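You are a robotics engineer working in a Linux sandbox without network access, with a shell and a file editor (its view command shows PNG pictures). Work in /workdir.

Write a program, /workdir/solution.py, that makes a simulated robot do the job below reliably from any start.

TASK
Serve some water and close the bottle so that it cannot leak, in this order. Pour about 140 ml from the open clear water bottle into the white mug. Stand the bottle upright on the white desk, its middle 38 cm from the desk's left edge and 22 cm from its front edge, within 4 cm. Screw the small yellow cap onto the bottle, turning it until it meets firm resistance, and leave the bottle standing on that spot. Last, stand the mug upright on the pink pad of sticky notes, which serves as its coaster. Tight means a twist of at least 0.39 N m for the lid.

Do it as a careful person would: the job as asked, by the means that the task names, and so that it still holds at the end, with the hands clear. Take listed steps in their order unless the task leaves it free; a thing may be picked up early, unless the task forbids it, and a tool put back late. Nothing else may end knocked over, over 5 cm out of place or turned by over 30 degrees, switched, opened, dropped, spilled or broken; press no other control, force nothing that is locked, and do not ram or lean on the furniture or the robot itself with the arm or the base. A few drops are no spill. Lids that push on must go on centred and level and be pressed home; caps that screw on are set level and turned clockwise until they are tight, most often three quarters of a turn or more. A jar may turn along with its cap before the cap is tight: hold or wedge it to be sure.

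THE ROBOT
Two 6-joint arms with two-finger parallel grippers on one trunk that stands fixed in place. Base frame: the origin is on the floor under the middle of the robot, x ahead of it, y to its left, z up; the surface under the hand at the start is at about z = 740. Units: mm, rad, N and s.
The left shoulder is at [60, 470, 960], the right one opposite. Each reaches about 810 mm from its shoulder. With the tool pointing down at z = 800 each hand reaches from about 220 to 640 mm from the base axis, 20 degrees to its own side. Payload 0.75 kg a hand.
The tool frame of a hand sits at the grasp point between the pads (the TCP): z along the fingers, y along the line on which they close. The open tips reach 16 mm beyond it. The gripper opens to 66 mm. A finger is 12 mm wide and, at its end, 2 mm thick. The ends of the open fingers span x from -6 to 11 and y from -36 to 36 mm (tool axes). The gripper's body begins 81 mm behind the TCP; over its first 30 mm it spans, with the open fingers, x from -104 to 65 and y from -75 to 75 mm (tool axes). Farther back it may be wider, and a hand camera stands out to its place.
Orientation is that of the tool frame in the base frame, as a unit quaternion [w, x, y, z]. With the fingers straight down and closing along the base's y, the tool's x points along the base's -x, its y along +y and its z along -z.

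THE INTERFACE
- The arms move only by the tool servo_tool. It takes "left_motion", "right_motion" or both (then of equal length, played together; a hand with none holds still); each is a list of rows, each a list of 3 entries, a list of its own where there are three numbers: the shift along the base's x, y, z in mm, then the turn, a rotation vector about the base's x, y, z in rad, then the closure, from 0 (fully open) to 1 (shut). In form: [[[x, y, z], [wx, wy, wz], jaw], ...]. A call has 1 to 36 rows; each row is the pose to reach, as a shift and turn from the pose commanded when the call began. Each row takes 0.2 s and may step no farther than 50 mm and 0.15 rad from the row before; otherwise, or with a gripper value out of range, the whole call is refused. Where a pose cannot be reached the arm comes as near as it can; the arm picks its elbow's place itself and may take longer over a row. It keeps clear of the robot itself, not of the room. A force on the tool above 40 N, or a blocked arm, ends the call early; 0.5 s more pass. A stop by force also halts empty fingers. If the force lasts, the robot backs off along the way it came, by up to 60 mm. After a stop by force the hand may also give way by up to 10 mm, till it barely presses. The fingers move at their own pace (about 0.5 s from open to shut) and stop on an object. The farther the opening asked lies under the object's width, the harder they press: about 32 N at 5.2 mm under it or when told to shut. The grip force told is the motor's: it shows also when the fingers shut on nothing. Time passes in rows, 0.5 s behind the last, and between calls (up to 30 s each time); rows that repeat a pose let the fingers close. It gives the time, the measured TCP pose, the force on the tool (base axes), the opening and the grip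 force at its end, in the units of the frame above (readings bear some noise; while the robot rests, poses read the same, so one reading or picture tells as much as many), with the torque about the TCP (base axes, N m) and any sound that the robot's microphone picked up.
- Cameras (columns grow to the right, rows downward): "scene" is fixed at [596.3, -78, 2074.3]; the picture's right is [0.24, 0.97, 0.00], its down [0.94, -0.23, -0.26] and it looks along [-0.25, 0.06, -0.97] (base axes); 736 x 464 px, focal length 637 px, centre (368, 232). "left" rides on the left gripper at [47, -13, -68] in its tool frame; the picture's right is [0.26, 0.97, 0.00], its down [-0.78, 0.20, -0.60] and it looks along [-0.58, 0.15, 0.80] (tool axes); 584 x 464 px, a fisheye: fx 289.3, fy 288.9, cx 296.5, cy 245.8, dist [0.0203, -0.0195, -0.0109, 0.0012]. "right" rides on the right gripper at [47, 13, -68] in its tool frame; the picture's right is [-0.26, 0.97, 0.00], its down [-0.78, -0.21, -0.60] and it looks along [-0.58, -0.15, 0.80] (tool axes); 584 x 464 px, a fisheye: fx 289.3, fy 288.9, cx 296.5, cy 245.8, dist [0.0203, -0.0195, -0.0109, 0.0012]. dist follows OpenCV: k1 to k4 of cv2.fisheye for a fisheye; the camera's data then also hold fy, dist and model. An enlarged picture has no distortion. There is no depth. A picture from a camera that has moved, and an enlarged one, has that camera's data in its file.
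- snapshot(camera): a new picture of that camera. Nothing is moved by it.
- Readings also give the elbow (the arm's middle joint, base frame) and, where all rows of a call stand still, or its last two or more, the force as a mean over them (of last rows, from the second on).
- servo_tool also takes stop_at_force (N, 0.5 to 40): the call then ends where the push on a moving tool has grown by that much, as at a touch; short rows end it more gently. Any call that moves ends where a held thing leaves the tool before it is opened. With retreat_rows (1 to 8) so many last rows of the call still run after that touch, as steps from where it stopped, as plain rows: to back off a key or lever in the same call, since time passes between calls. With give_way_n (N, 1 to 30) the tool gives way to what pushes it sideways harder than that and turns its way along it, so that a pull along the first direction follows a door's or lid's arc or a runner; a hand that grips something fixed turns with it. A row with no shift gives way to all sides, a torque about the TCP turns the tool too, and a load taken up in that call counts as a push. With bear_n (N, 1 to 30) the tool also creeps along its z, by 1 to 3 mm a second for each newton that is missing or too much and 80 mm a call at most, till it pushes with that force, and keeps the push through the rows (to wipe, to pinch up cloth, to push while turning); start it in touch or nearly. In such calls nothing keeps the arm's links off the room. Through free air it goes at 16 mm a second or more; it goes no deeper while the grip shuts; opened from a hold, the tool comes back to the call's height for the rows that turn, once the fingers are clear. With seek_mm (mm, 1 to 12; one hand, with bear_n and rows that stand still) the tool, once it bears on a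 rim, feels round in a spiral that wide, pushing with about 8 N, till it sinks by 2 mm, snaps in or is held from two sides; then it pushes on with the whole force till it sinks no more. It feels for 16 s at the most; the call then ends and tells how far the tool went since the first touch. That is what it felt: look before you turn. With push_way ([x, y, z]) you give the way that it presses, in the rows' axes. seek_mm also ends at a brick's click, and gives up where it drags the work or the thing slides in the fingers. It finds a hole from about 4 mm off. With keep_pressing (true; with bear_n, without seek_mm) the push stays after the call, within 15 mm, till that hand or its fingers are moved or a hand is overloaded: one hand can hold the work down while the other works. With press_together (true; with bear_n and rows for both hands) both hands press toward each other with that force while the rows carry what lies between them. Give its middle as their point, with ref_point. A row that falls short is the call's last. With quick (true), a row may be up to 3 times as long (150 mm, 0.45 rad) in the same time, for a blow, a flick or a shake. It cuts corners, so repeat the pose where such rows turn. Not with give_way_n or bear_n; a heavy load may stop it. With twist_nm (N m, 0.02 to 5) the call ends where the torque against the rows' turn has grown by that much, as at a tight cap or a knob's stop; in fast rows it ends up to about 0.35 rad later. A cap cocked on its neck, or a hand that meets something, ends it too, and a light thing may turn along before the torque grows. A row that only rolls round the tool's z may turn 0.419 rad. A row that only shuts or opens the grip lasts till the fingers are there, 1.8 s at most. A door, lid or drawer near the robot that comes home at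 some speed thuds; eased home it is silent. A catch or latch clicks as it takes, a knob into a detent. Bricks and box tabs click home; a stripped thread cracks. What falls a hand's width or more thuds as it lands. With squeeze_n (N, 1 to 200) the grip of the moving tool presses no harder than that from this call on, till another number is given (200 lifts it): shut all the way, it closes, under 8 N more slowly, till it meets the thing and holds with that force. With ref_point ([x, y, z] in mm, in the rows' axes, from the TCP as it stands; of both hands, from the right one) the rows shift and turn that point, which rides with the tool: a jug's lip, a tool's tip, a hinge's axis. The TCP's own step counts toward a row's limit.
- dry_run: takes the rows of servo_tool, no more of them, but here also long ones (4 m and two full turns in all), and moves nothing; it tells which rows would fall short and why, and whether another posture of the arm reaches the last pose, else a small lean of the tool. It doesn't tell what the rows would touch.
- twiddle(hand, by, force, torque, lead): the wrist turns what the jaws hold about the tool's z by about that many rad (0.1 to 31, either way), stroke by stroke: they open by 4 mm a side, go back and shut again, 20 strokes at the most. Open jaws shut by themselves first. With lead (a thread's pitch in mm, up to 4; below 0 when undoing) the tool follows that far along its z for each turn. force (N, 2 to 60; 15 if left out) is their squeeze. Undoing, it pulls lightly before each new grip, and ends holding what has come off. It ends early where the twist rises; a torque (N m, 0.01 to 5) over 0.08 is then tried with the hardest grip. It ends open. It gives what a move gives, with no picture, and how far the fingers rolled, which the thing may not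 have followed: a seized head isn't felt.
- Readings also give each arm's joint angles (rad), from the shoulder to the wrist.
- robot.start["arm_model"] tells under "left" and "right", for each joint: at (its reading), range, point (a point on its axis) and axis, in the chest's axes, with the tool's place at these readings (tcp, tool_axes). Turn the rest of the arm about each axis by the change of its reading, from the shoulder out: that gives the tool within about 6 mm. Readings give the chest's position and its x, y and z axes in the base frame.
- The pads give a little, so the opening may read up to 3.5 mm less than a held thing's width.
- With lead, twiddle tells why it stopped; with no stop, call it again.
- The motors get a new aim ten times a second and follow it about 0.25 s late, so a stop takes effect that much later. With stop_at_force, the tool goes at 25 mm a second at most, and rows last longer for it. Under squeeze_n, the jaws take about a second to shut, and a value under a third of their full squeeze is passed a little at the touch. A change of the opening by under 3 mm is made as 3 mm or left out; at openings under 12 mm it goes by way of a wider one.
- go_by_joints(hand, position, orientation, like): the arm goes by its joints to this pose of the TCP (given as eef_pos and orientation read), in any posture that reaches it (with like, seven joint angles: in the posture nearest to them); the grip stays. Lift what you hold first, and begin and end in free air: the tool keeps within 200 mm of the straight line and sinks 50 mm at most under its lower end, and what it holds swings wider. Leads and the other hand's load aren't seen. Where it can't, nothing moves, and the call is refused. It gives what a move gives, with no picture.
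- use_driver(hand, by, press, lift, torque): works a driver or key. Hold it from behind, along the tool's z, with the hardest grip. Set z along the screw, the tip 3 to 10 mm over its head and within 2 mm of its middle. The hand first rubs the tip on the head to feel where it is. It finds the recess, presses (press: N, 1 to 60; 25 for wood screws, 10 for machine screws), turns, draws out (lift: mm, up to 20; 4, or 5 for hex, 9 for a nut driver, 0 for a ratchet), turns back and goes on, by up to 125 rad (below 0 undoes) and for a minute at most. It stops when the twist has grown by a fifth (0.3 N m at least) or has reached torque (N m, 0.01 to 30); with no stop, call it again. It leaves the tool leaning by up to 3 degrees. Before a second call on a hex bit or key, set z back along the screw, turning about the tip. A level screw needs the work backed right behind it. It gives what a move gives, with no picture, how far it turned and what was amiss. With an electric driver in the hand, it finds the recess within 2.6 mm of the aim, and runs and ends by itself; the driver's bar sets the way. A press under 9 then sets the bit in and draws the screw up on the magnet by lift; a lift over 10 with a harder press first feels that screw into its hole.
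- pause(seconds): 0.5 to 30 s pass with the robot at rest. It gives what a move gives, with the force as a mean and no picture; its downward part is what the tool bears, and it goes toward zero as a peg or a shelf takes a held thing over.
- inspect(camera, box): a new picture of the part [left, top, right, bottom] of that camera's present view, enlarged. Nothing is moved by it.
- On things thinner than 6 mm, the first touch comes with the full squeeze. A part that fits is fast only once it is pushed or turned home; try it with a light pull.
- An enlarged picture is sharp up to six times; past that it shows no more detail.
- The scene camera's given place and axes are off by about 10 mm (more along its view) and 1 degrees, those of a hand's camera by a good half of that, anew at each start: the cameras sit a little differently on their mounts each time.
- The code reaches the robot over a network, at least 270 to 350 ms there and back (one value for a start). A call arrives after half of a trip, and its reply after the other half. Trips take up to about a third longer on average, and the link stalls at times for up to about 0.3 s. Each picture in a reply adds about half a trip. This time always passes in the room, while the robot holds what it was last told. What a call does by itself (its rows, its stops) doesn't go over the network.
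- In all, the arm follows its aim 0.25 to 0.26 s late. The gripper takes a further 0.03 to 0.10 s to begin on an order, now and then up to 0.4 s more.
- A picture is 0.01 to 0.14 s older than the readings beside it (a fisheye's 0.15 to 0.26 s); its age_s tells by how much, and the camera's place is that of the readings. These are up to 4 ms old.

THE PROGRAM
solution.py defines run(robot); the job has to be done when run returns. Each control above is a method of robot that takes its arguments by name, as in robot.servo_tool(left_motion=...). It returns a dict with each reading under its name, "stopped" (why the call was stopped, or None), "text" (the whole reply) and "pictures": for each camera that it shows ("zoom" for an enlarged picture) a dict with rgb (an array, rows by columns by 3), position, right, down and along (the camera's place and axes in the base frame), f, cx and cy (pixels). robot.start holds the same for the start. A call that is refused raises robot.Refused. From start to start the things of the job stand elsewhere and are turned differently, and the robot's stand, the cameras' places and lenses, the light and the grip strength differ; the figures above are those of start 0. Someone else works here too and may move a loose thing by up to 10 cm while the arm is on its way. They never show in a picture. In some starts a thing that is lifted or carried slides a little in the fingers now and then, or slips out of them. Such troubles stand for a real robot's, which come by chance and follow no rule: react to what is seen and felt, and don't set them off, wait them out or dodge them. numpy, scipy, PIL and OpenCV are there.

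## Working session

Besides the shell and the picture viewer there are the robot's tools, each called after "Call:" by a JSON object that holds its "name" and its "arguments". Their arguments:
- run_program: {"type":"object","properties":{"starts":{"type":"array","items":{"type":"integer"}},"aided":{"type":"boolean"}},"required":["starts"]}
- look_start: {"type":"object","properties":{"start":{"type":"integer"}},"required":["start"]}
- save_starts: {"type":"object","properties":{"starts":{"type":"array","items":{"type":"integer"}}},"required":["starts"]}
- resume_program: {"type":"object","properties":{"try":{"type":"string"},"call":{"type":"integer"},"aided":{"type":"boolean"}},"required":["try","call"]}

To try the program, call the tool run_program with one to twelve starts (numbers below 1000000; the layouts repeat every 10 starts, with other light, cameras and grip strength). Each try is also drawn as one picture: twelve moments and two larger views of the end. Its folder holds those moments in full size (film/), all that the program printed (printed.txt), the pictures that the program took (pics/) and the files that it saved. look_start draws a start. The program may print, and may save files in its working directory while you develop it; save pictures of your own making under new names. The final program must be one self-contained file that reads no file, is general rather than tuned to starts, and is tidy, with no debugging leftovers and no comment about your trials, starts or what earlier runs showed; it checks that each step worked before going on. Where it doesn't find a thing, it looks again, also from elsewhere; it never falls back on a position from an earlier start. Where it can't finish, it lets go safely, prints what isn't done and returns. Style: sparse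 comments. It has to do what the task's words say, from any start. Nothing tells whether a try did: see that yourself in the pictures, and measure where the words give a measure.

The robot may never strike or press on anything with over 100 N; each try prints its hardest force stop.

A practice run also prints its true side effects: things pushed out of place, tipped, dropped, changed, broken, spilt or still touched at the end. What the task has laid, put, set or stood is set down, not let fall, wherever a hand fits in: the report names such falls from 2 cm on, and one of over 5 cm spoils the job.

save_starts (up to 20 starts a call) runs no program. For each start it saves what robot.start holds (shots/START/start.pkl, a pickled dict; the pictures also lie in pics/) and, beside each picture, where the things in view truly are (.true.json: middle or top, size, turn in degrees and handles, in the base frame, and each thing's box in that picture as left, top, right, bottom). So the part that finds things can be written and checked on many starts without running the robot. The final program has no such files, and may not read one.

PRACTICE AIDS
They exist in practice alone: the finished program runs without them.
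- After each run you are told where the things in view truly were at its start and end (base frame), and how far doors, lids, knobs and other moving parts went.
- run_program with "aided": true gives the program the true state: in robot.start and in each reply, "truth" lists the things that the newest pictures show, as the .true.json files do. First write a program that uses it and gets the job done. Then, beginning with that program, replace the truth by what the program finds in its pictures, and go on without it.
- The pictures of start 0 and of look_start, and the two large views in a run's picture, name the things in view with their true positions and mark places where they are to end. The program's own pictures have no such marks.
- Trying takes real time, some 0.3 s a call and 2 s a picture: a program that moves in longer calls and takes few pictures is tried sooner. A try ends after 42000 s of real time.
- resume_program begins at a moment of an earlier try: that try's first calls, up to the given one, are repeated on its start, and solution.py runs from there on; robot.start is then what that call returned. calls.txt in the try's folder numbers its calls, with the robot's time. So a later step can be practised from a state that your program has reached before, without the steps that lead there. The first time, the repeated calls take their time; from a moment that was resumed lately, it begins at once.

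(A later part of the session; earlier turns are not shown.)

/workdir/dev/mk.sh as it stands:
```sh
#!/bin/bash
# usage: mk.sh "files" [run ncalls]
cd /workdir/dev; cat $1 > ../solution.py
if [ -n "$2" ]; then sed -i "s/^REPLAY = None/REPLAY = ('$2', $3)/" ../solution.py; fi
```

```bash
cd /workdir; ls; ls src; cat src/mk.sh src/dev.sh; wc src/*.py; cat src/e_job.py
```

```text
cam.py
dev
pics
rooms.pkl
runs
shots
solution.py
src
src_v4
src_v5
src_v6
start0
tab.py
a_geo.py
b_arm.py
c_cal.py
d_see.py
dev.sh
devrec.py
e_job.py
fake.py
lib.sh
mk.sh
offline.py
t_dev.py
t_fric.py
t_survey.py
vw.py
#!/bin/bash
# usage: mk.sh "files" [run ncalls]
cd /workdir/src; cat $1 > ../solution.py
if [ -n "$2" ]; then sed -i "s/^REPLAY = None/REPLAY = ('$2', $3)/" ../solution.py; fi
/workdir/src/mk.sh "a_geo.py b_arm.py c_cal.py d_see.py e_job.py devrec.py t_dev.py" $1 $2; sh /workdir/src/lib.sh
  167   770  6062 src/a_geo.py
  316  2045 16362 src/b_arm.py
   75   536  4002 src/c_cal.py
  179  1237  9613 src/d_see.py
   31   169  1619 src/devrec.py
  724  4001 35616 src/e_job.py
   32   208  1705 src/fake.py
   62   208  3330 src/offline.py
   11    43   355 src/t_dev.py
   16    96   845 src/t_fric.py
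   23    94   973 src/t_survey.py
   27   104  2096 src/vw.py
 1663  9511 82578 total


# ---------------------------------------------------------------- the job

WANTED = 140.0  # ml
FROM_FRONT, FROM_LEFT = 220.0, 380.0
TIGHT = 0.47  # N m: the 0.39 asked for and the wrist's own friction
SEATED = 14.6  # from the ring's middle to that of a cap that is set on, and to the lip
GRIP_HEIGHT = 80
TILTS = np.arange(0, 106, 15)
TRIES = 6
# The squeeze, the least and the most opening that mean a hold, and the weight in kg.
PICKS = {"bottle": (19, 44, 63, 0.3), "mug": (32, 0.6, 13, 0.42), "cap": (32, 27, 35, 0.0)}


def best(options, what):
    """Picks from (margin, penalty, choice) options; the narrower a margin, the more each mm of it counts."""
    good = [o for o in options if o[0] > 3]
    if not good:
        raise Failed(f"there is no room {what}")
    return max(good, key=lambda o: 15 * math.log(o[0]) - o[1])[2]


def widest(options):
    return max(option[0] for option in options)


def turned(azimuth):
    return rot(UP, azimuth)


def side_grasp(height, pitch):
    return Grasp("bottle", UP * (height - RING.height), tool_axes(0, pitch * DEG), Arm.OPEN)


def cap_grasp(lean):
    R = tool_axes(0, (90 - lean) * DEG)
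    return Grasp("cap", -R @ [lean / 8, 0, 11.2], R, 52)


def rim_grasps():
    return [Grasp("mug", (0, 37.4 * side, -25), tool_axes(0, pitch * DEG), 40) for pitch in (90, 75, 60) for side in (1, -1)]


def pouring(grasp, rim, azimuth, tilt):
    """The tool's pose with the bottle tipped to its left and the lip coming down over the mug."""
    W = turned(azimuth) @ rot(X, -np.asarray(tilt) * DEG)
    back = 8 + 130 * np.maximum(1 - np.asarray(tilt) / 60, 0) ** 1.5
    high = 28 + 215 * np.maximum(1 - np.asarray(tilt) / 90, 0) ** 1.2
    lip = rim - times(back, heading(azimuth + math.pi / 2)) + times(high, UP)
    return grasp.tool(lip - apply(W, [0, 11, SEATED]), W)


class Job:
    def __init__(self, robot):
        self.room, readings = Room(), dict(robot.start)
        self.left, self.right = self.arms = [Arm(robot, readings, self.room, side) for side in ("left", "right")]
        self.left.other, self.right.other = self.right, self.left
        self.outlines = {"bottle": RING, "mug": RIM, "cap": CAP}
        self.places, self.goal, self.surveys = self.room.places, None, 0
        self.poured, self.tipping = 0.0, None

    # -- looking

    def park(self, arm):
        if norm(arm.pose()[0] - PARK[arm.side][:3]) > 20:
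            arm.travel(*station(PARK[arm.side]))
        if arm.adrift:
            arm.anchor()

    def survey(self):
        """Looks round with both hands, from other places each time, and finds the things and the bottle's spot."""
        shift, views = heading(2.5 * self.surveys) * 25 * bool(self.surveys), []
        self.surveys += 1
        for arm in self.arms:
            self.park(arm)
        for arm in self.arms[::-1]:
            own = []
            for p, R in map(station, SURVEY[arm.side]):
                with suppress(Failed):
                    arm.travel(p + shift, R)
                own.append(arm.look())
            self.park(arm)
            arm.lens, arm.fingers = own[0], finger_mask(own)
            for view in own:
                view.hidden = arm.fingers
            views += own
        calibrate(self.arms, views)
        middle, span, found = np.array([440, 20, self.room.desk]), (260, 330), {}
        for name, shape in self.outlines.items():
            found[name], score = shape.search(views, middle + UP * shape.height, span, 9)
            dbg(name, found[name], round(score, 2))
            if score < shape.clear:
                raise Failed(f"the {name} wasn't found")
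        desk = np.mean([place[2] - self.outlines[name].height for name, place in found.items()]) - 1.5
        found["pad"] = find_pad(views, flat(middle) + UP * (desk + 10), span)
        if found["pad"] is None:
            raise Failed("the pad wasn't found")
        corner, along_left, along_front = desk_corner(views, desk)
        self.room.desk, self.goal = desk, corner + FROM_FRONT * along_left + FROM_LEFT * along_front
        self.room.fill(clutter(views, corner, along_left, along_front, found.values()))
        self.places.update(found)
        self.see_handle(views)
        dbg("pad", found["pad"], "goal", self.goal)

    def see_handle(self, views):
        scores = handle_scores(views, self.places["mug"])
        self.room.handle = scores.argmax() * 5 * DEG if scores.max() > 0.2 else None
        dbg("handle", scores.max(), scores.argmax() * 5)

    def find(self, arm, name):
        """Looks for a thing that may not be where it was, from one place after another."""
        self.room.lost.add(name)
        views, old = [], self.places[name]
        for p, R in sorted(map(station, SURVEY[arm.side]), key=lambda pose: norm(pose[0] + pose[1][:, 2] * 150 - old)):
            with suppress(Failed):
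                arm.travel(p, R)
                views.append(arm.look())
            if len(views) < 3:
                continue
            span = 45 + 30 * len(views)
            if name == "pad":
                place = find_pad(views, old, span + 60)
            else:
                shape = self.outlines[name]
                place, score = shape.search(views, flat(old) + UP * (self.room.desk + shape.height + 4), span, 9)
                dbg("find", name, place, score)
                place = place if score > shape.clear else None
            if place is not None:
                self.places[name] = place
                self.room.lost.discard(name)
                if name == "mug":
                    self.see_handle(views)
                return
        raise Failed(f"the {name} wasn't found again")

    def still_there(self, arm, name):
        """Takes a close look at a thing, and looks for it if it has gone."""
        shape, old = self.outlines[name], self.places[name]
        view = arm.zoom(old, 1.5 * shape.radius + 18)
        sight = unit(old - view.p)
        grazing = sight[2] > -0.5
        place, score = shape.locate([view], old, (18, 14, 5) if grazing else (16, 16, 0), turned(bearing(sight)))
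        dbg("look", arm.side, name, place, place - old, round(score, 2), grazing)
        if grazing:
            across = unit(np.cross(sight, UP))
            place = old + across * (across @ (place - old))
        if score < shape.clear or norm(place - old) > 14:
            self.find(arm, name)
            return False
        self.places[name] = place
        if name == "mug" and self.room.handle is None:
            self.see_handle([view])
        return True

    # -- taking, carrying and setting down

    def radial(self, arm, place):
        return bearing(place - arm.chain.shoulder)

    def azimuth(self, arm, grasp):
        return bearing(grasp.thing(*arm.pose())[1][:, 0])

    def reach(self, arm, grasp, place, azimuths, ignore=()):
        """The margins for coming down to a thing at each of the azimuths."""
        return arm.margins(*grasp.approach(place, turned(azimuths)), ignore=[grasp.name, *ignore], opening=grasp.opening)

    def take(self, arm, name, plan):
        """Comes down on a thing, looking at it on the way, and grips it. The plan lists grasps and azimuths."""
        newtons, least, most, _ = PICKS[name]
        for _ in range(6):
            if name in self.room.lost:
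                self.find(arm, name)
            grasp, azimuth = best(plan(), f"to take the {name}")
            arm.jaw = 1 - grasp.opening / Arm.OPEN

            def stage(i):
                p, R = grasp.approach(self.places[name], turned(azimuth))
                return p[i], R[i]

            arm.travel(*stage(0))
            if not self.still_there(arm, name):
                continue
            arm.follow([stage(1)])
            if not self.still_there(arm, name):
                continue
            for i, step in ((2, 15), (4, 12)):
                arm.follow([stage(i)], step=step)
                arm.trim(stage(i)[0], within=1.2, tries=3)
            width = arm.shut(newtons)
            dbg("took", name, width, arm.pose()[0] - stage(4)[0], np.degrees(azimuth), grasp.R[2, 2])
            if least < width < most:
                return Grasp(name, grasp.offset + UP * (arm.pose()[0] - stage(4)[0]), grasp.R, grasp.opening)
            arm.open(grasp.opening)
            arm.follow([stage(1)])
        raise Failed(f"the {name} couldn't be gripped")

    def lift(self, arm, name, plan):
        if not arm.grasp:
            arm.grasp, arm.load = self.take(arm, name, plan), PICKS[name][3]
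            if name == "mug" and self.room.handle is not None:
                arm.grasp.handle = self.room.handle - self.azimuth(arm, arm.grasp)
            if name == "cap":
                self.back_out(arm, arm.grasp)
            else:
                arm.shift(UP * 25, step=10)
        self.check_hold(arm)

    def check_hold(self, arm):
        if arm.read("grip_width") < PICKS[arm.grasp.name][1]:
            raise Failed(f"the {arm.grasp.name} has slipped out")

    def carry(self, arm, ends, azimuths, margins, penalties):
        """Takes a held thing upright to the best of several ends, at their height if it can. Gives the end's index."""
        grasp, now = arm.grasp, self.azimuth(arm, arm.grasp)
        start, floor = grasp.thing(*arm.pose())[0], self.room.desk + self.outlines[grasp.name].height
        part, options = np.r_[np.linspace(0, 1, 12), 1], []
        for rise, extra in itertools.product((60, 125, 240), (0, -2 * math.pi, 2 * math.pi)):
            places = start + part[:, None] * (ends - start)[..., None, :]
            places[..., :-1, 2] = np.maximum(places[..., :-1, 2], floor + rise)
            swing = wrap(azimuths - now) + extra
            p, R = grasp.tool(places, turned(now + swing[:, None] * part))
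            options += zip(np.minimum(arm.margins(p, R, ignore=["pad"]), margins),
                           penalties + np.abs(floor + rise - ends[..., 2]) / 12 + np.abs(swing), zip(range(len(p)), p, R))
        i, p, R = best(options, f"to carry the {grasp.name}")
        arm.follow(list(zip(p, R)), step=16, turn=0.08)
        self.check_hold(arm)
        return i

    def set_down(self, arm, place, azimuth):
        """Lowers a held thing till it stands, and lets go."""
        grasp = arm.grasp
        p, R = grasp.tool(place, turned(azimuth))
        for i, rise in enumerate(np.arange(arm.pose()[0][2] - p[2] - 9, -25, -9)):
            before = arm.pose()[0][2]
            arm.follow([(p + UP * rise, R)], step=4, onward=i > 0)
            dbg("lowered", round(rise), arm.pose()[0] - p, np.degrees(log(arm.pose()[1] @ R.T)), arm.read("contact_force"))
            if i and before - arm.pose()[0][2] < 4.5:
                break
        else:
            raise Failed(f"the {grasp.name} found nothing to stand on")
        arm.load = 0.0
        arm.relax()
        self.places[grasp.name] = flat(grasp.thing(*arm.pose())[0]) + UP * place[2]
        if grasp.name == "mug":
            self.room.handle = None if grasp.handle is None else grasp.handle + azimuth
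        arm.open(grasp.opening)
        self.back_out(arm, grasp)

    def put_down(self, arm, place, spread):
        """Sets a held thing down on a place or, for want of room, at some distance from it."""
        azimuths = np.arange(-180, 180, 5) * DEG
        for end in [place, *(place + circle(8) * spread)]:
            margins = self.reach(arm, arm.grasp, end, azimuths)
            if margins.max() > 3:
                break
        self.set_down(arm, end, azimuths[self.carry(arm, end + UP * 62, azimuths, margins, 0)])

    def back_out(self, arm, grasp):
        """Takes the hand away from a thing's place, the way that it comes to it."""
        p, R = arm.pose()
        if grasp.name == "bottle":
            p = p - flat(R[:, 2]) * 45 + UP * 45
            arm.follow([(p, R), (p + UP * 110, R)], step=15)
        else:
            arm.shift(UP * 70 if grasp.name == "mug" else -R[:, 2] * 140, step=13)

    def margin_if(self, name, place, *plans):
        """The narrowest margin of the plans if a thing stood at another place; the mug with its handle to the left."""
        now = self.places[name], self.room.handle
        self.places[name], self.room.handle = place, math.pi / 2 if name == "mug" else now[1]
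        margin = min(widest(plan()) for plan in plans)
        self.places[name], self.room.handle = now
        return margin

    def better_place(self, name, offset, *plans):
        """A free place for a thing, near an offset from the bottle's spot, that leaves room for the plans."""
        middle = flat(self.goal) + [*offset, self.room.desk + self.outlines[name].height + 1.5]
        cells = plan_cells(middle, 70, 35).reshape(-1, 3)
        free = self.room.distance(flat(cells) + UP * (self.room.desk + 10), [name] + ["handle"] * (name == "mug")) > 50
        cells = cells[free & (norm(flat(cells - self.spot())) > 90)]
        return best([(self.margin_if(name, c, *plans), norm(c - middle) / 30, c) for c in cells], f"for the {name}")

    def fetch(self, name, place, grasps):
        """Moves a thing that can't be taken as its job needs, with whichever hand and grasp has room."""
        azimuths = np.arange(-180, 180, 10) * DEG

        def plan(arm):
            options = []
            for rank, grasp in enumerate(grasps):
                there = self.reach(arm, grasp, place, azimuths).max()
                here = self.reach(arm, grasp, self.places[name], azimuths)
                options += [(min(m, there), rank, (grasp, a)) for m, a in zip(here, azimuths)]
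            return options

        arm = max(self.arms[::-1], key=lambda a: widest(plan(a)))
        self.lift(arm, name, lambda: plan(arm))
        self.put_down(arm, place, 20)
        self.still_there(arm, name)
        self.park(arm)

    # -- the mug

    def plan_mug(self, target):
        """A grasp on the rim, away from the handle, with which the mug can also be set down on the target."""
        arm, rim, options = self.left, self.places["mug"], []
        azimuths = np.arange(-180, 180, 10) * DEG
< truncated lines 355-471 >
...ew], ring - UP * 35, (0, 18, 52), turned(bearing(ring - view.p)))
        dbg("slide", seen - ring, round(score, 2))
        if score < RING.clear:
            raise Failed("the bottle's neck can't be seen")
        self.note_slide(UP * (seen - ring))

    def aim(self):
        """Brings the bottle next to the mug, and the left camera over the mug."""
        arm = self.right
        for _ in range(3):
            rims, azimuths, margins, penalties = self.pour_options(arm.grasp)
            i = self.carry(arm, arm.grasp.thing(*pouring(arm.grasp, rims, azimuths, 0))[0], azimuths, margins, penalties)
            extra, way = rims[i] - self.places["mug"], azimuths[i] + math.pi / 2
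            self.see_slide(way)
            sweep = arm.balls(arm.chain.ik(*pouring(arm.grasp, rims[i], azimuths[i], TILTS))[0])
            self.left.travel(*self.plan_view(self.places["mug"] - UP * 15, way, (84, 90, 96), sweep))
            if self.still_there(self.left, "mug"):
                return self.places["mug"] + extra, azimuths[i]
            self.park(self.left)
        raise Failed("the mug doesn't stay in its place")

    def gauge(self):
        """The water in the mug in ml, as the left camera sees it; also follows the bottle's neck."""
        self.check_hold(self.right)
        old = self.places["mug"]
        ring, W = self.right.grasp.thing(*self.right.pose())
        view = self.left.zoom((2 * old + ring) / 3, 56 + norm(ring - old) / 2) if self.tipping else self.left.zoom(old, 62)
        rim, score = RIM.locate([view], old, (10, 10, 0))
        if score < RIM.clear or norm(rim - old) > 8:
            self.untip()
            self.find(self.left, "mug")
            raise Failed("the mug has been moved")
        sideways = norm(np.cross(unit(ring - view.p), W[:, 2]))
        if self.tipping and sideways > 0.35:
            seen, clear = RING.locate([view], ring - W[:, 2] * 22, (14, 0, 44), W)
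            dbg("  ring", (seen - ring) @ W, round(clear, 2), round(sideways, 2), self.right.grasp.offset)
            if clear > 0.33:
                self.note_slide((seen - ring) @ W * [0.6, 0, min(2 * sideways ** 2, 0.7)])
        depth, strength = water_line(view, RIM.locate([view], rim, (3, 3, 5))[0])
        dbg("gauge", rim, round(score, 2), depth, round(strength, 3), self.left.readings["time"])
        return 3.9 * (88 - depth) if strength > 0.014 else 0.0

    def tip(self, tilts, **options):
        grasp, (rim, azimuth, _) = self.right.grasp, self.tipping
        self.tipping = rim, azimuth, tilts[-1]
        self.right.follow([pouring(grasp, rim, azimuth, tilt) for tilt in tilts], **options)

    def untip(self):
        if self.tipping:
            self.tip(np.linspace(self.tipping[2], 0, 16)[1:], turn=0.13)
            self.tipping = None

    def pour(self):
        """Tips the bottle by small steps, watching the water rise in the mug."""
        self.make_room()
        self.lift(self.right, "bottle", self.plan_bottle)
        rim, azimuth = self.aim()
        self.poured = max(self.poured, self.gauge())
        self.tipping, tilt = (rim, azimuth, 0), 45.0
        self.tip(np.linspace(0, tilt, 10))
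        while self.poured < WANTED - 10 and tilt < 108:
            self.tip([tilt])
            while self.poured < WANTED - 8 and tilt < 108:
                tilt += np.clip((WANTED - self.poured) / 3.2, 3.5, 22) / np.interp(tilt, [50, 70, 78, 83], [5, 7, 15, 22])
                self.tip([tilt], onward=True)
                self.poured = max(self.poured, self.gauge())
                dbg("tilt", round(tilt, 1), self.poured, self.right.pose()[0] - self.right.chain.fk(self.right.goal)[0])
            self.tip([tilt - 7, tilt - 14], turn=0.13)
            self.right.load = 0.16
            self.right.call("pause", seconds=1.5)
            self.poured = self.gauge() or self.poured
        self.untip()
        print(f"The mug holds about {self.poured:.0f} ml.")

    def stand(self):
        arm = self.right
        if arm.grasp or self.off_spot():
            self.park(self.left)
            self.lift(arm, "bottle", lambda: self.plan_bottle(False))
            self.put_down(arm, self.spot(), 9)
            self.still_there(arm, "bottle")
        if self.off_spot():
            raise Failed("the bottle isn't on its spot")

    # -- the cap

    def plan_stroke(self, grasp, ring):
        """The longest run of azimuths through which the hand can turn the cap, and the margins for setting it on."""
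        arm = self.right
        azimuths = self.radial(arm, ring) + np.arange(165, -166, -5) * DEG
        W = turned(azimuths)[:, None]
        turning, setting = (
            arm.margins(*grasp.tool(ring + apply(W, places), W), ignore=["bottle", "other arm"], opening=46)
            for places in ([(0, 0, SEATED)], [(0, 0, 32), (24, 0, 32)]))
        runs = ndimage.label(turning > 12)[0]
        longest = (runs > 0) & (runs == np.bincount(runs, runs > 0).argmax())
        return azimuths[longest], setting[longest]

    def plan_turning(self, ring):
        """A grasp of the cap that leans no more than is needed for a good stroke over the bottle."""
        options = []
        for lean in (0, 6, 10, 14, 18, 22):
            stroke, setting = self.plan_stroke(cap_grasp(lean), ring)
            options.append((min(setting.max(initial=0), len(stroke), 20), 0.3 * lean, cap_grasp(lean)))
        return best(options, "to turn the cap")

    def plan_hold(self, ring):
        """A grasp with which the left hand steadies the bottle under the turning right one."""
        turning = self.plan_turning(ring)
        stroke = self.plan_stroke(turning, ring)[0]
        sweep = self.right.chain.ik(*turning.tool(ring + UP * SEATED, turned(stroke[::6])))[0]
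        other, options = self.right.balls(sweep, turning, 46), []
        azimuths = self.radial(self.left, ring) + np.arange(-80, 81, 5) * DEG
        for height, pitch in itertools.product((105, 122), (15, 8, 24)):
            grasp = side_grasp(height, pitch)
            p, R = grasp.tool(ring, turned(azimuths)[:, None])
            margins = np.minimum(self.reach(self.left, grasp, ring, azimuths, ["other arm"]),
                                 self.left.margins(p, R, ignore=["bottle"], other=other))
            options += [(m, abs(pitch - 15) / 3 + (height - 105) / 2, (grasp, a)) for m, a in zip(margins, azimuths)]
        return options

    def plan_cap(self):
        arm, place, grasp = self.right, self.places["cap"], self.plan_turning(self.places["bottle"])
        sides = np.arange(-150, 151, 10) * DEG
        margins = self.reach(arm, grasp, place, self.radial(arm, place) + sides)
        return [(m, abs(side), (grasp, self.radial(arm, place) + side)) for m, side in zip(margins, sides)]

    def free_cap(self):
        now, self.places["bottle"] = self.places["bottle"], self.spot()
        try:
            place = self.better_place("cap", (-130, -40), self.plan_cap)
        finally:
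            self.places["bottle"] = now
        self.fetch("cap", place, [cap_grasp(lean) for lean in (0, 15, -15, 28, -28, 40)])

    def align(self):
        """Sees the held cap and the bottle's ring in one picture, so that the camera's bias cancels."""
        arm, ring = self.right, self.places["bottle"]
        cap, W = arm.grasp.thing(*arm.pose())
        view = arm.zoom((cap + ring) / 2, 46)
        held, cap_score = CAP.locate([view], cap, (9, 4, 9), W)
        seen, ring_score = RING.locate([view], ring, (12, 12, 0))
        dbg("align", (held - cap) @ W, round(cap_score, 2), seen - ring, round(ring_score, 2))
        if cap_score < CAP.clear or norm(held - cap) > 11:
            raise Failed("the cap has slid in the fingers")
        if ring_score < RING.clear:
            raise Failed("the bottle's neck can't be seen")
        # One picture tells depth poorly, and the neck hides the far half of the ring.
        held = CAP.locate([view], held - UP * np.clip((held - cap)[2] / 2, -2, 2), (3, 2, 0), W)[0]
        arm.grasp.offset -= (held - cap) @ W
        self.places["bottle"] = seen - W[:, 0] * 1.6

    def seat(self, azimuth):
        """Sets the cap level on the bottle's neck, feeling round if it stays on the lip."""
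        arm = self.right

        def over(height, out=0):
            return arm.grasp.tool(self.places["bottle"] + UP * (SEATED + height) + heading(azimuth) * out, turned(azimuth))

        arm.travel(*arm.chain.fk(arm.chain.ik(*over(17, 24))[0] - np.eye(6)[1] * 0.08))
        for _ in range(3):
            arm.follow([over(17, 24)], step=10)
            self.align()
            with suppress(Failed):
                arm.follow([over(17), over(11)], step=4)
                arm.trim(over(11)[0], within=0.5)
                arm.shift(UP * (over(-3)[0] - arm.pose()[0]), step=2.5)
            dbg("pressed", arm.pose()[0] - over(0)[0], arm.read("contact_force"))
            if norm(flat(arm.pose()[0] - over(0)[0])) < 4:
                if arm.pose()[0][2] > over(3.3)[0][2]:
                    arm.feel()
                    dbg("felt", arm.pose()[0] - over(0)[0], arm.readings["stopped"])
                break
            arm.shift(UP * (over(19)[0] - arm.pose()[0]), step=5)
        if arm.pose()[0][2] > over(3.3)[0][2]:
            raise Failed("the cap didn't go on the neck")

    def regrip(self, azimuths):
        """Lets go of the cap on the neck and goes round it, deeper if it had slid toward the fingertips."""
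        arm, grasp = self.right, self.right.grasp
        arm.relax()
        place = grasp.thing(*arm.pose())[0]
        grasp.offset[2] = min(grasp.offset[2], 13.0)
        arm.open(46)
        with suppress(Failed):
            arm.follow([grasp.tool(place, turned(a)) for a in azimuths], turn=0.14)
        arm.grasp = grasp

    def twist(self):
        """The torque with which the cap resists."""
        along = self.right.told()[1][:, 2]
        return float(np.dot(self.right.read("torque"), along) / along[2])

    def screw(self, stroke):
        """Turns the cap clockwise, stroke by stroke, till it resists firmly."""
        arm, grasp, total, felt = self.right, self.right.grasp, 0.0, []
        if grasp.offset[2] > 14.5:
            self.regrip([self.azimuth(arm, grasp)])
        for strokes in itertools.count():
            place = grasp.thing(*arm.pose())[0]
            start, angle, firm = stroke.mean() + wrap(self.azimuth(arm, grasp) - stroke.mean()), 0.0, bool(felt)
            arm.shut(PICKS["cap"][0])
            self.check_hold(arm)

            def at(degrees):
                return grasp.tool(place - UP * (1 + degrees / 120 + min(len(felt) / 3, 7)), turned(start - degrees * DEG))

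            span, tight = (start - stroke[-1]) / DEG, False
            while angle < span - 1 and not tight:
                onward, angle = angle > 0, min(angle + (4 if firm else 60), span)
                stopped = arm.follow([at(angle)], turn=0.07, onward=onward, twist_nm=0.5 if firm else 0.18)
                if stopped:
                    angle += wrap(start - angle * DEG - self.azimuth(arm, grasp)) / DEG
                self.check_hold(arm)
                firm = bool(stopped) or self.twist() > 0.18
                if self.twist() > 0.3:
                    felt.append(self.twist())
                dbg("turn", round(total + angle), round(self.twist(), 2), stopped, arm.pose()[0] - at(angle)[0], self.left.read("torque"), self.left.read("grip_width"))
                # The bottle may begin to turn along before the twist has its full reserve.
                tight = self.twist() > TIGHT + 0.08 or len(felt) > 8 and np.median(felt[-5:]) > TIGHT
                if len(felt) == 12:
                    self.left.shut(PICKS["bottle"][0] + 3)
            total += angle
            if tight and total > 100:
                return
            if tight or total > 900 or strokes > 12:
                arm.follow([at(degrees) for degrees in np.linspace(angle, 0, 20)], turn=0.1)
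                raise Failed("the cap sits askew" if tight else "the cap doesn't get tight")
            self.regrip(stroke[::-1])

    def close(self):
        arm = self.right
        self.stand()
        if widest(self.plan_cap()) < 4:
            self.park(arm)
            self.free_cap()
        self.lift(arm, "cap", self.plan_cap)
        self.park(arm)
        self.take(self.left, "bottle", lambda: self.plan_hold(self.places["bottle"]))
        stroke, setting = self.plan_stroke(arm.grasp, self.places["bottle"])
        if self.off_spot() or len(stroke) < 10:
            raise Failed("the bottle has been moved")
        self.seat(stroke[np.argmax(setting > min(setting.max() - 2, 22))])
        self.screw(stroke)
        self.outlines["bottle"], arm.grasp = CAPPED, None
        del self.places["cap"]

    # -- finishing

    def check_bottle(self):
        """Clears the hands and sees that the closed bottle stands on its spot."""
        self.recover()
        self.find(self.right, "bottle")
        self.stand()
        self.park(self.right)

    def recover(self):
        """Empties both hands and parks them, so that a step can begin afresh."""
        self.untip()
        if self.right.grasp and self.left.jaw == 1:
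            with suppress(Failed):
                self.right.shift(UP * 20)
            self.park(self.right)
        for arm in sorted(self.arms, key=lambda a: (bool(a.grasp), a.jaw == 1, a is self.left)):
            name = arm.grasp and arm.grasp.name
            if name and arm.read("grip_width") > PICKS[name][1]:
                self.put_down(arm, self.places[name], 50)
            else:
                if name:
                    self.places[name] = flat(arm.grasp.thing(*arm.pose())[0]) + UP * self.places[name][2]
                    self.room.lost.add(name)
                if name or arm.jaw == 1 or arm.pose()[0][2] < self.room.desk + 240:
                    arm.withdraw()
            self.park(arm)
        for name in sorted(self.room.lost):
            arm = self.left if name == "mug" else self.right
            self.find(arm, name)
            self.park(arm)


def run(robot):
    job = Job(robot)
    steps = [("finding the things", job.survey), ("pouring", job.pour), ("standing the bottle", job.stand),
             ("closing the bottle", job.close), ("letting go of the bottle", job.check_bottle),
             ("standing the mug on the pad", job.serve), ("clearing the hands", job.check_bottle)]
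    for i, (what, step) in enumerate(steps):
        for attempt in range(TRIES):
            try:
                dbg("==", what, job.left.readings["time"])
                if attempt:
                    job.recover()
                step()
                break
            except (Failed, robot.Refused) as trouble:
                print(f"Trouble while {what}: {trouble}")
        else:
            with suppress(Failed, robot.Refused):
                job.recover()
            print("Not done:", ", ".join(name for name, _ in steps[i:]))
            return
    print("Done.")
```

```bash
cd /workdir; sed -n 305,435p src/e_job.py
```

```text
        """A grasp on the rim, away from the handle, with which the mug can also be set down on the target."""
        arm, rim, options = self.left, self.places["mug"], []
        azimuths = np.arange(-180, 180, 10) * DEG
        for rank, grasp in enumerate(rim_grasps()):
            there = self.reach(arm, grasp, target, azimuths, ["handle", "pad", "other arm"]).max()
            here = self.reach(arm, grasp, rim, azimuths, ["other arm"] + ["handle"] * (self.room.handle is None))
            options += [(min(m, there), rank // 2 * 3.75 + abs(wrap(a - self.radial(arm, rim))), (grasp, a))
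                        for m, a in zip(here, azimuths)]
        return options

    def lift_mug(self, target):
        plan = partial(self.plan_mug, target)
        self.park(self.right)
        if widest(plan()) < 4:
            self.fetch("mug", self.better_place("mug", (-50, 140), plan), rim_grasps())
        self.lift(self.left, "mug", plan)

    def bring_mug(self, target, short=0, handle=None):
        """Carries the mug over a place, or so far short of it that the hand's camera sees the place."""
        arm, azimuths = self.left, np.arange(-180, 180, 10) * DEG
        ends = target + UP * 52 - short * apply(turned(azimuths), unit(flat(arm.grasp.offset)))
        there = np.maximum(self.reach(arm, arm.grasp, target, azimuths, ["pad"]), 4 if short else 0)
        off = np.abs(wrap(azimuths + arm.grasp.handle - handle)) if handle and arm.grasp.handle else 0 * azimuths
        return azimuths[self.carry(arm, ends, azimuths, there, 15 * off)]

    def see_pad(self):
        """Whether the pad lies where it did; its place is brought up to date."""
        old = self.places["pad"]
        place = find_pad([self.left.look()], old, 150)
        dbg("pad", place, old)
        if place is None or norm(place - old) > 15:
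            self.find(self.right, "pad")
            self.park(self.right)
        else:
            self.places["pad"] = (place + old) / 2
        return norm(self.places["pad"] - old) < 15

    def serve(self):
        arm, rise = self.left, UP * (RIM.height + 1.5)
        self.lift_mug(self.places["pad"] + rise)
        for _ in range(3):
            self.bring_mug(self.places["pad"] + rise, 97)
            if self.see_pad():
                break
        self.set_down(arm, self.places["pad"] + rise, self.bring_mug(self.places["pad"] + rise))
        self.still_there(arm, "mug")
        bare = find_pad([arm.look()], self.places["pad"], 180)
        if bare is not None:
            self.places["pad"] = bare
        if norm(flat(self.places["mug"] - self.places["pad"])) > 20:
            raise Failed("the mug isn't on the pad")

    # -- pouring

    def spot(self):
        """Where the ring is to be: over the goal, or a little nearer if the cap would be hard to reach there."""
        way = flat(self.right.chain.shoulder - self.goal)
        return self.goal + unit(way) * np.clip(norm(way) - 523, 0, 23) + UP * (RING.height + 1.5)

    def off_spot(self):
        return "bottle" in self.room.lost or norm(flat(self.places["bottle"] - self.goal)) > 32

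    def pour_options(self, grasp):
        """Points to pour onto and azimuths, with the margin and the penalty of each pair."""
        side, extra = choices(np.arange(-75, -5, 3) * DEG, (0, 10, 20))
        rims, azimuths = self.places["mug"] + times(extra, UP), self.radial(self.right, self.places["mug"]) + side
        p, R = pouring(grasp, rims[:, None], azimuths[:, None], TILTS)
        margins = self.right.margins(p, R, grasp=grasp, opening=58, ignore=["mug", "other arm"])
        return rims, azimuths, margins, 0.8 * extra + 3 * np.abs(side + 0.7)

    def plan_bottle(self, ahead=True):
        """A grasp from the side with which the bottle can also be poured from and stood on its spot."""
        arm, options, sides = self.right, [], np.arange(-70, -5, 5) * DEG
        for pitch in (20, 15, 27):
            grasp, ring = side_grasp(GRIP_HEIGHT, pitch), self.places["bottle"]
            later = self.reach(arm, grasp, self.spot(), self.radial(arm, self.spot()) + sides, ["other arm"]).max()
            if ahead:
                later = min(later, self.pour_options(grasp)[2].max())
            here = self.reach(arm, grasp, ring, self.radial(arm, ring) + sides, ["other arm"])
            options += [(min(m, later), abs(pitch - 20) / 2 + 5 * abs(side + 0.5),
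                         (grasp, self.radial(arm, ring) + side)) for m, side in zip(here, sides)]
        return options

    def plan_view(self, target, way, pitches, other=None):
        """A pose of the left hand whose camera looks at a point from about the given side."""
        arm = self.left
        azimuth, pitch, distance = choices(np.arange(-180, 180, 10) * DEG, pitches, (230, 270, 310))
        R = tool_axes(azimuth, pitch * DEG)
        p = arm.vantage(target, distance, R)
        off = np.abs(wrap(bearing(p + apply(R, arm.lens.mount[0]) - target) - way))
        margins = arm.margins(p[:, None], R[:, None], other=other) - 100 * (off > 100 * DEG)
        return best(zip(margins, 8 * off ** 2 + distance / 15 + abs(pitch - pitches[1]) / 3, zip(p, R)), "to look")

    def make_room(self):
        """Sets the bottle and the mug elsewhere if they stand where they can't be worked with."""
        if self.margin_if("mug", self.spot() + Y * 600, lambda: self.plan_bottle(False)) < 5.5:
            self.fetch("bottle", self.better_place("bottle", (90, 0), lambda: self.plan_bottle(False)),
                       [side_grasp(height, pitch) for height in (105, 80, 122) for pitch in (20, 35, 8)])
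        plans = self.plan_bottle, lambda: self.plan_hold(self.spot())
        if min(widest(plan()) for plan in plans) < 5.5 or norm(flat(self.places["mug"] - self.spot())) < 90:
            place = self.better_place("mug", (-50, 140), *plans)
            self.lift_mug(place)
            self.set_down(self.left, place, self.bring_mug(place, handle=math.pi / 2))
            self.still_there(self.left, "mug")
            self.park(self.left)
        if norm(flat(self.places["cap"] - self.spot())) < 70:
            self.free_cap()

    def note_slide(self, slide):
        """Takes into account how the bottle has moved in the fingers; too far, and it is to be gripped anew."""
        self.right.grasp.offset -= slide
        if RING.height + self.right.grasp.offset[2] > GRIP_HEIGHT + 30:
            raise Failed("the bottle has slid down in the fingers")

    def see_slide(self, way):
        """Looks at the lifted bottle from the side."""
        ring = self.right.grasp.thing(*self.right.pose())[0]
        self.left.travel(*self.plan_view(ring - UP * 30, way, (45, 55, 65)))
        view = self.left.zoom(ring - UP * 35, 75)
        seen, score = RING.locate([view], ring - UP * 35, (0, 18, 52), turned(bearing(ring - view.p)))
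        dbg("slide", seen - ring, round(score, 2))
        if score < RING.clear:
            raise Failed("the bottle's neck can't be seen")
        self.note_slide(UP * (seen - ring))

    def aim(self):
        """Brings the bottle next to the mug, and the left camera over the mug."""
        arm = self.right
        for _ in range(3):
            rims, azimuths, margins, penalties = self.pour_options(arm.grasp)
            i = self.carry(arm, arm.grasp.thing(*pouring(arm.grasp, rims, azimuths, 0))[0], azimuths, margins, penalties)
```

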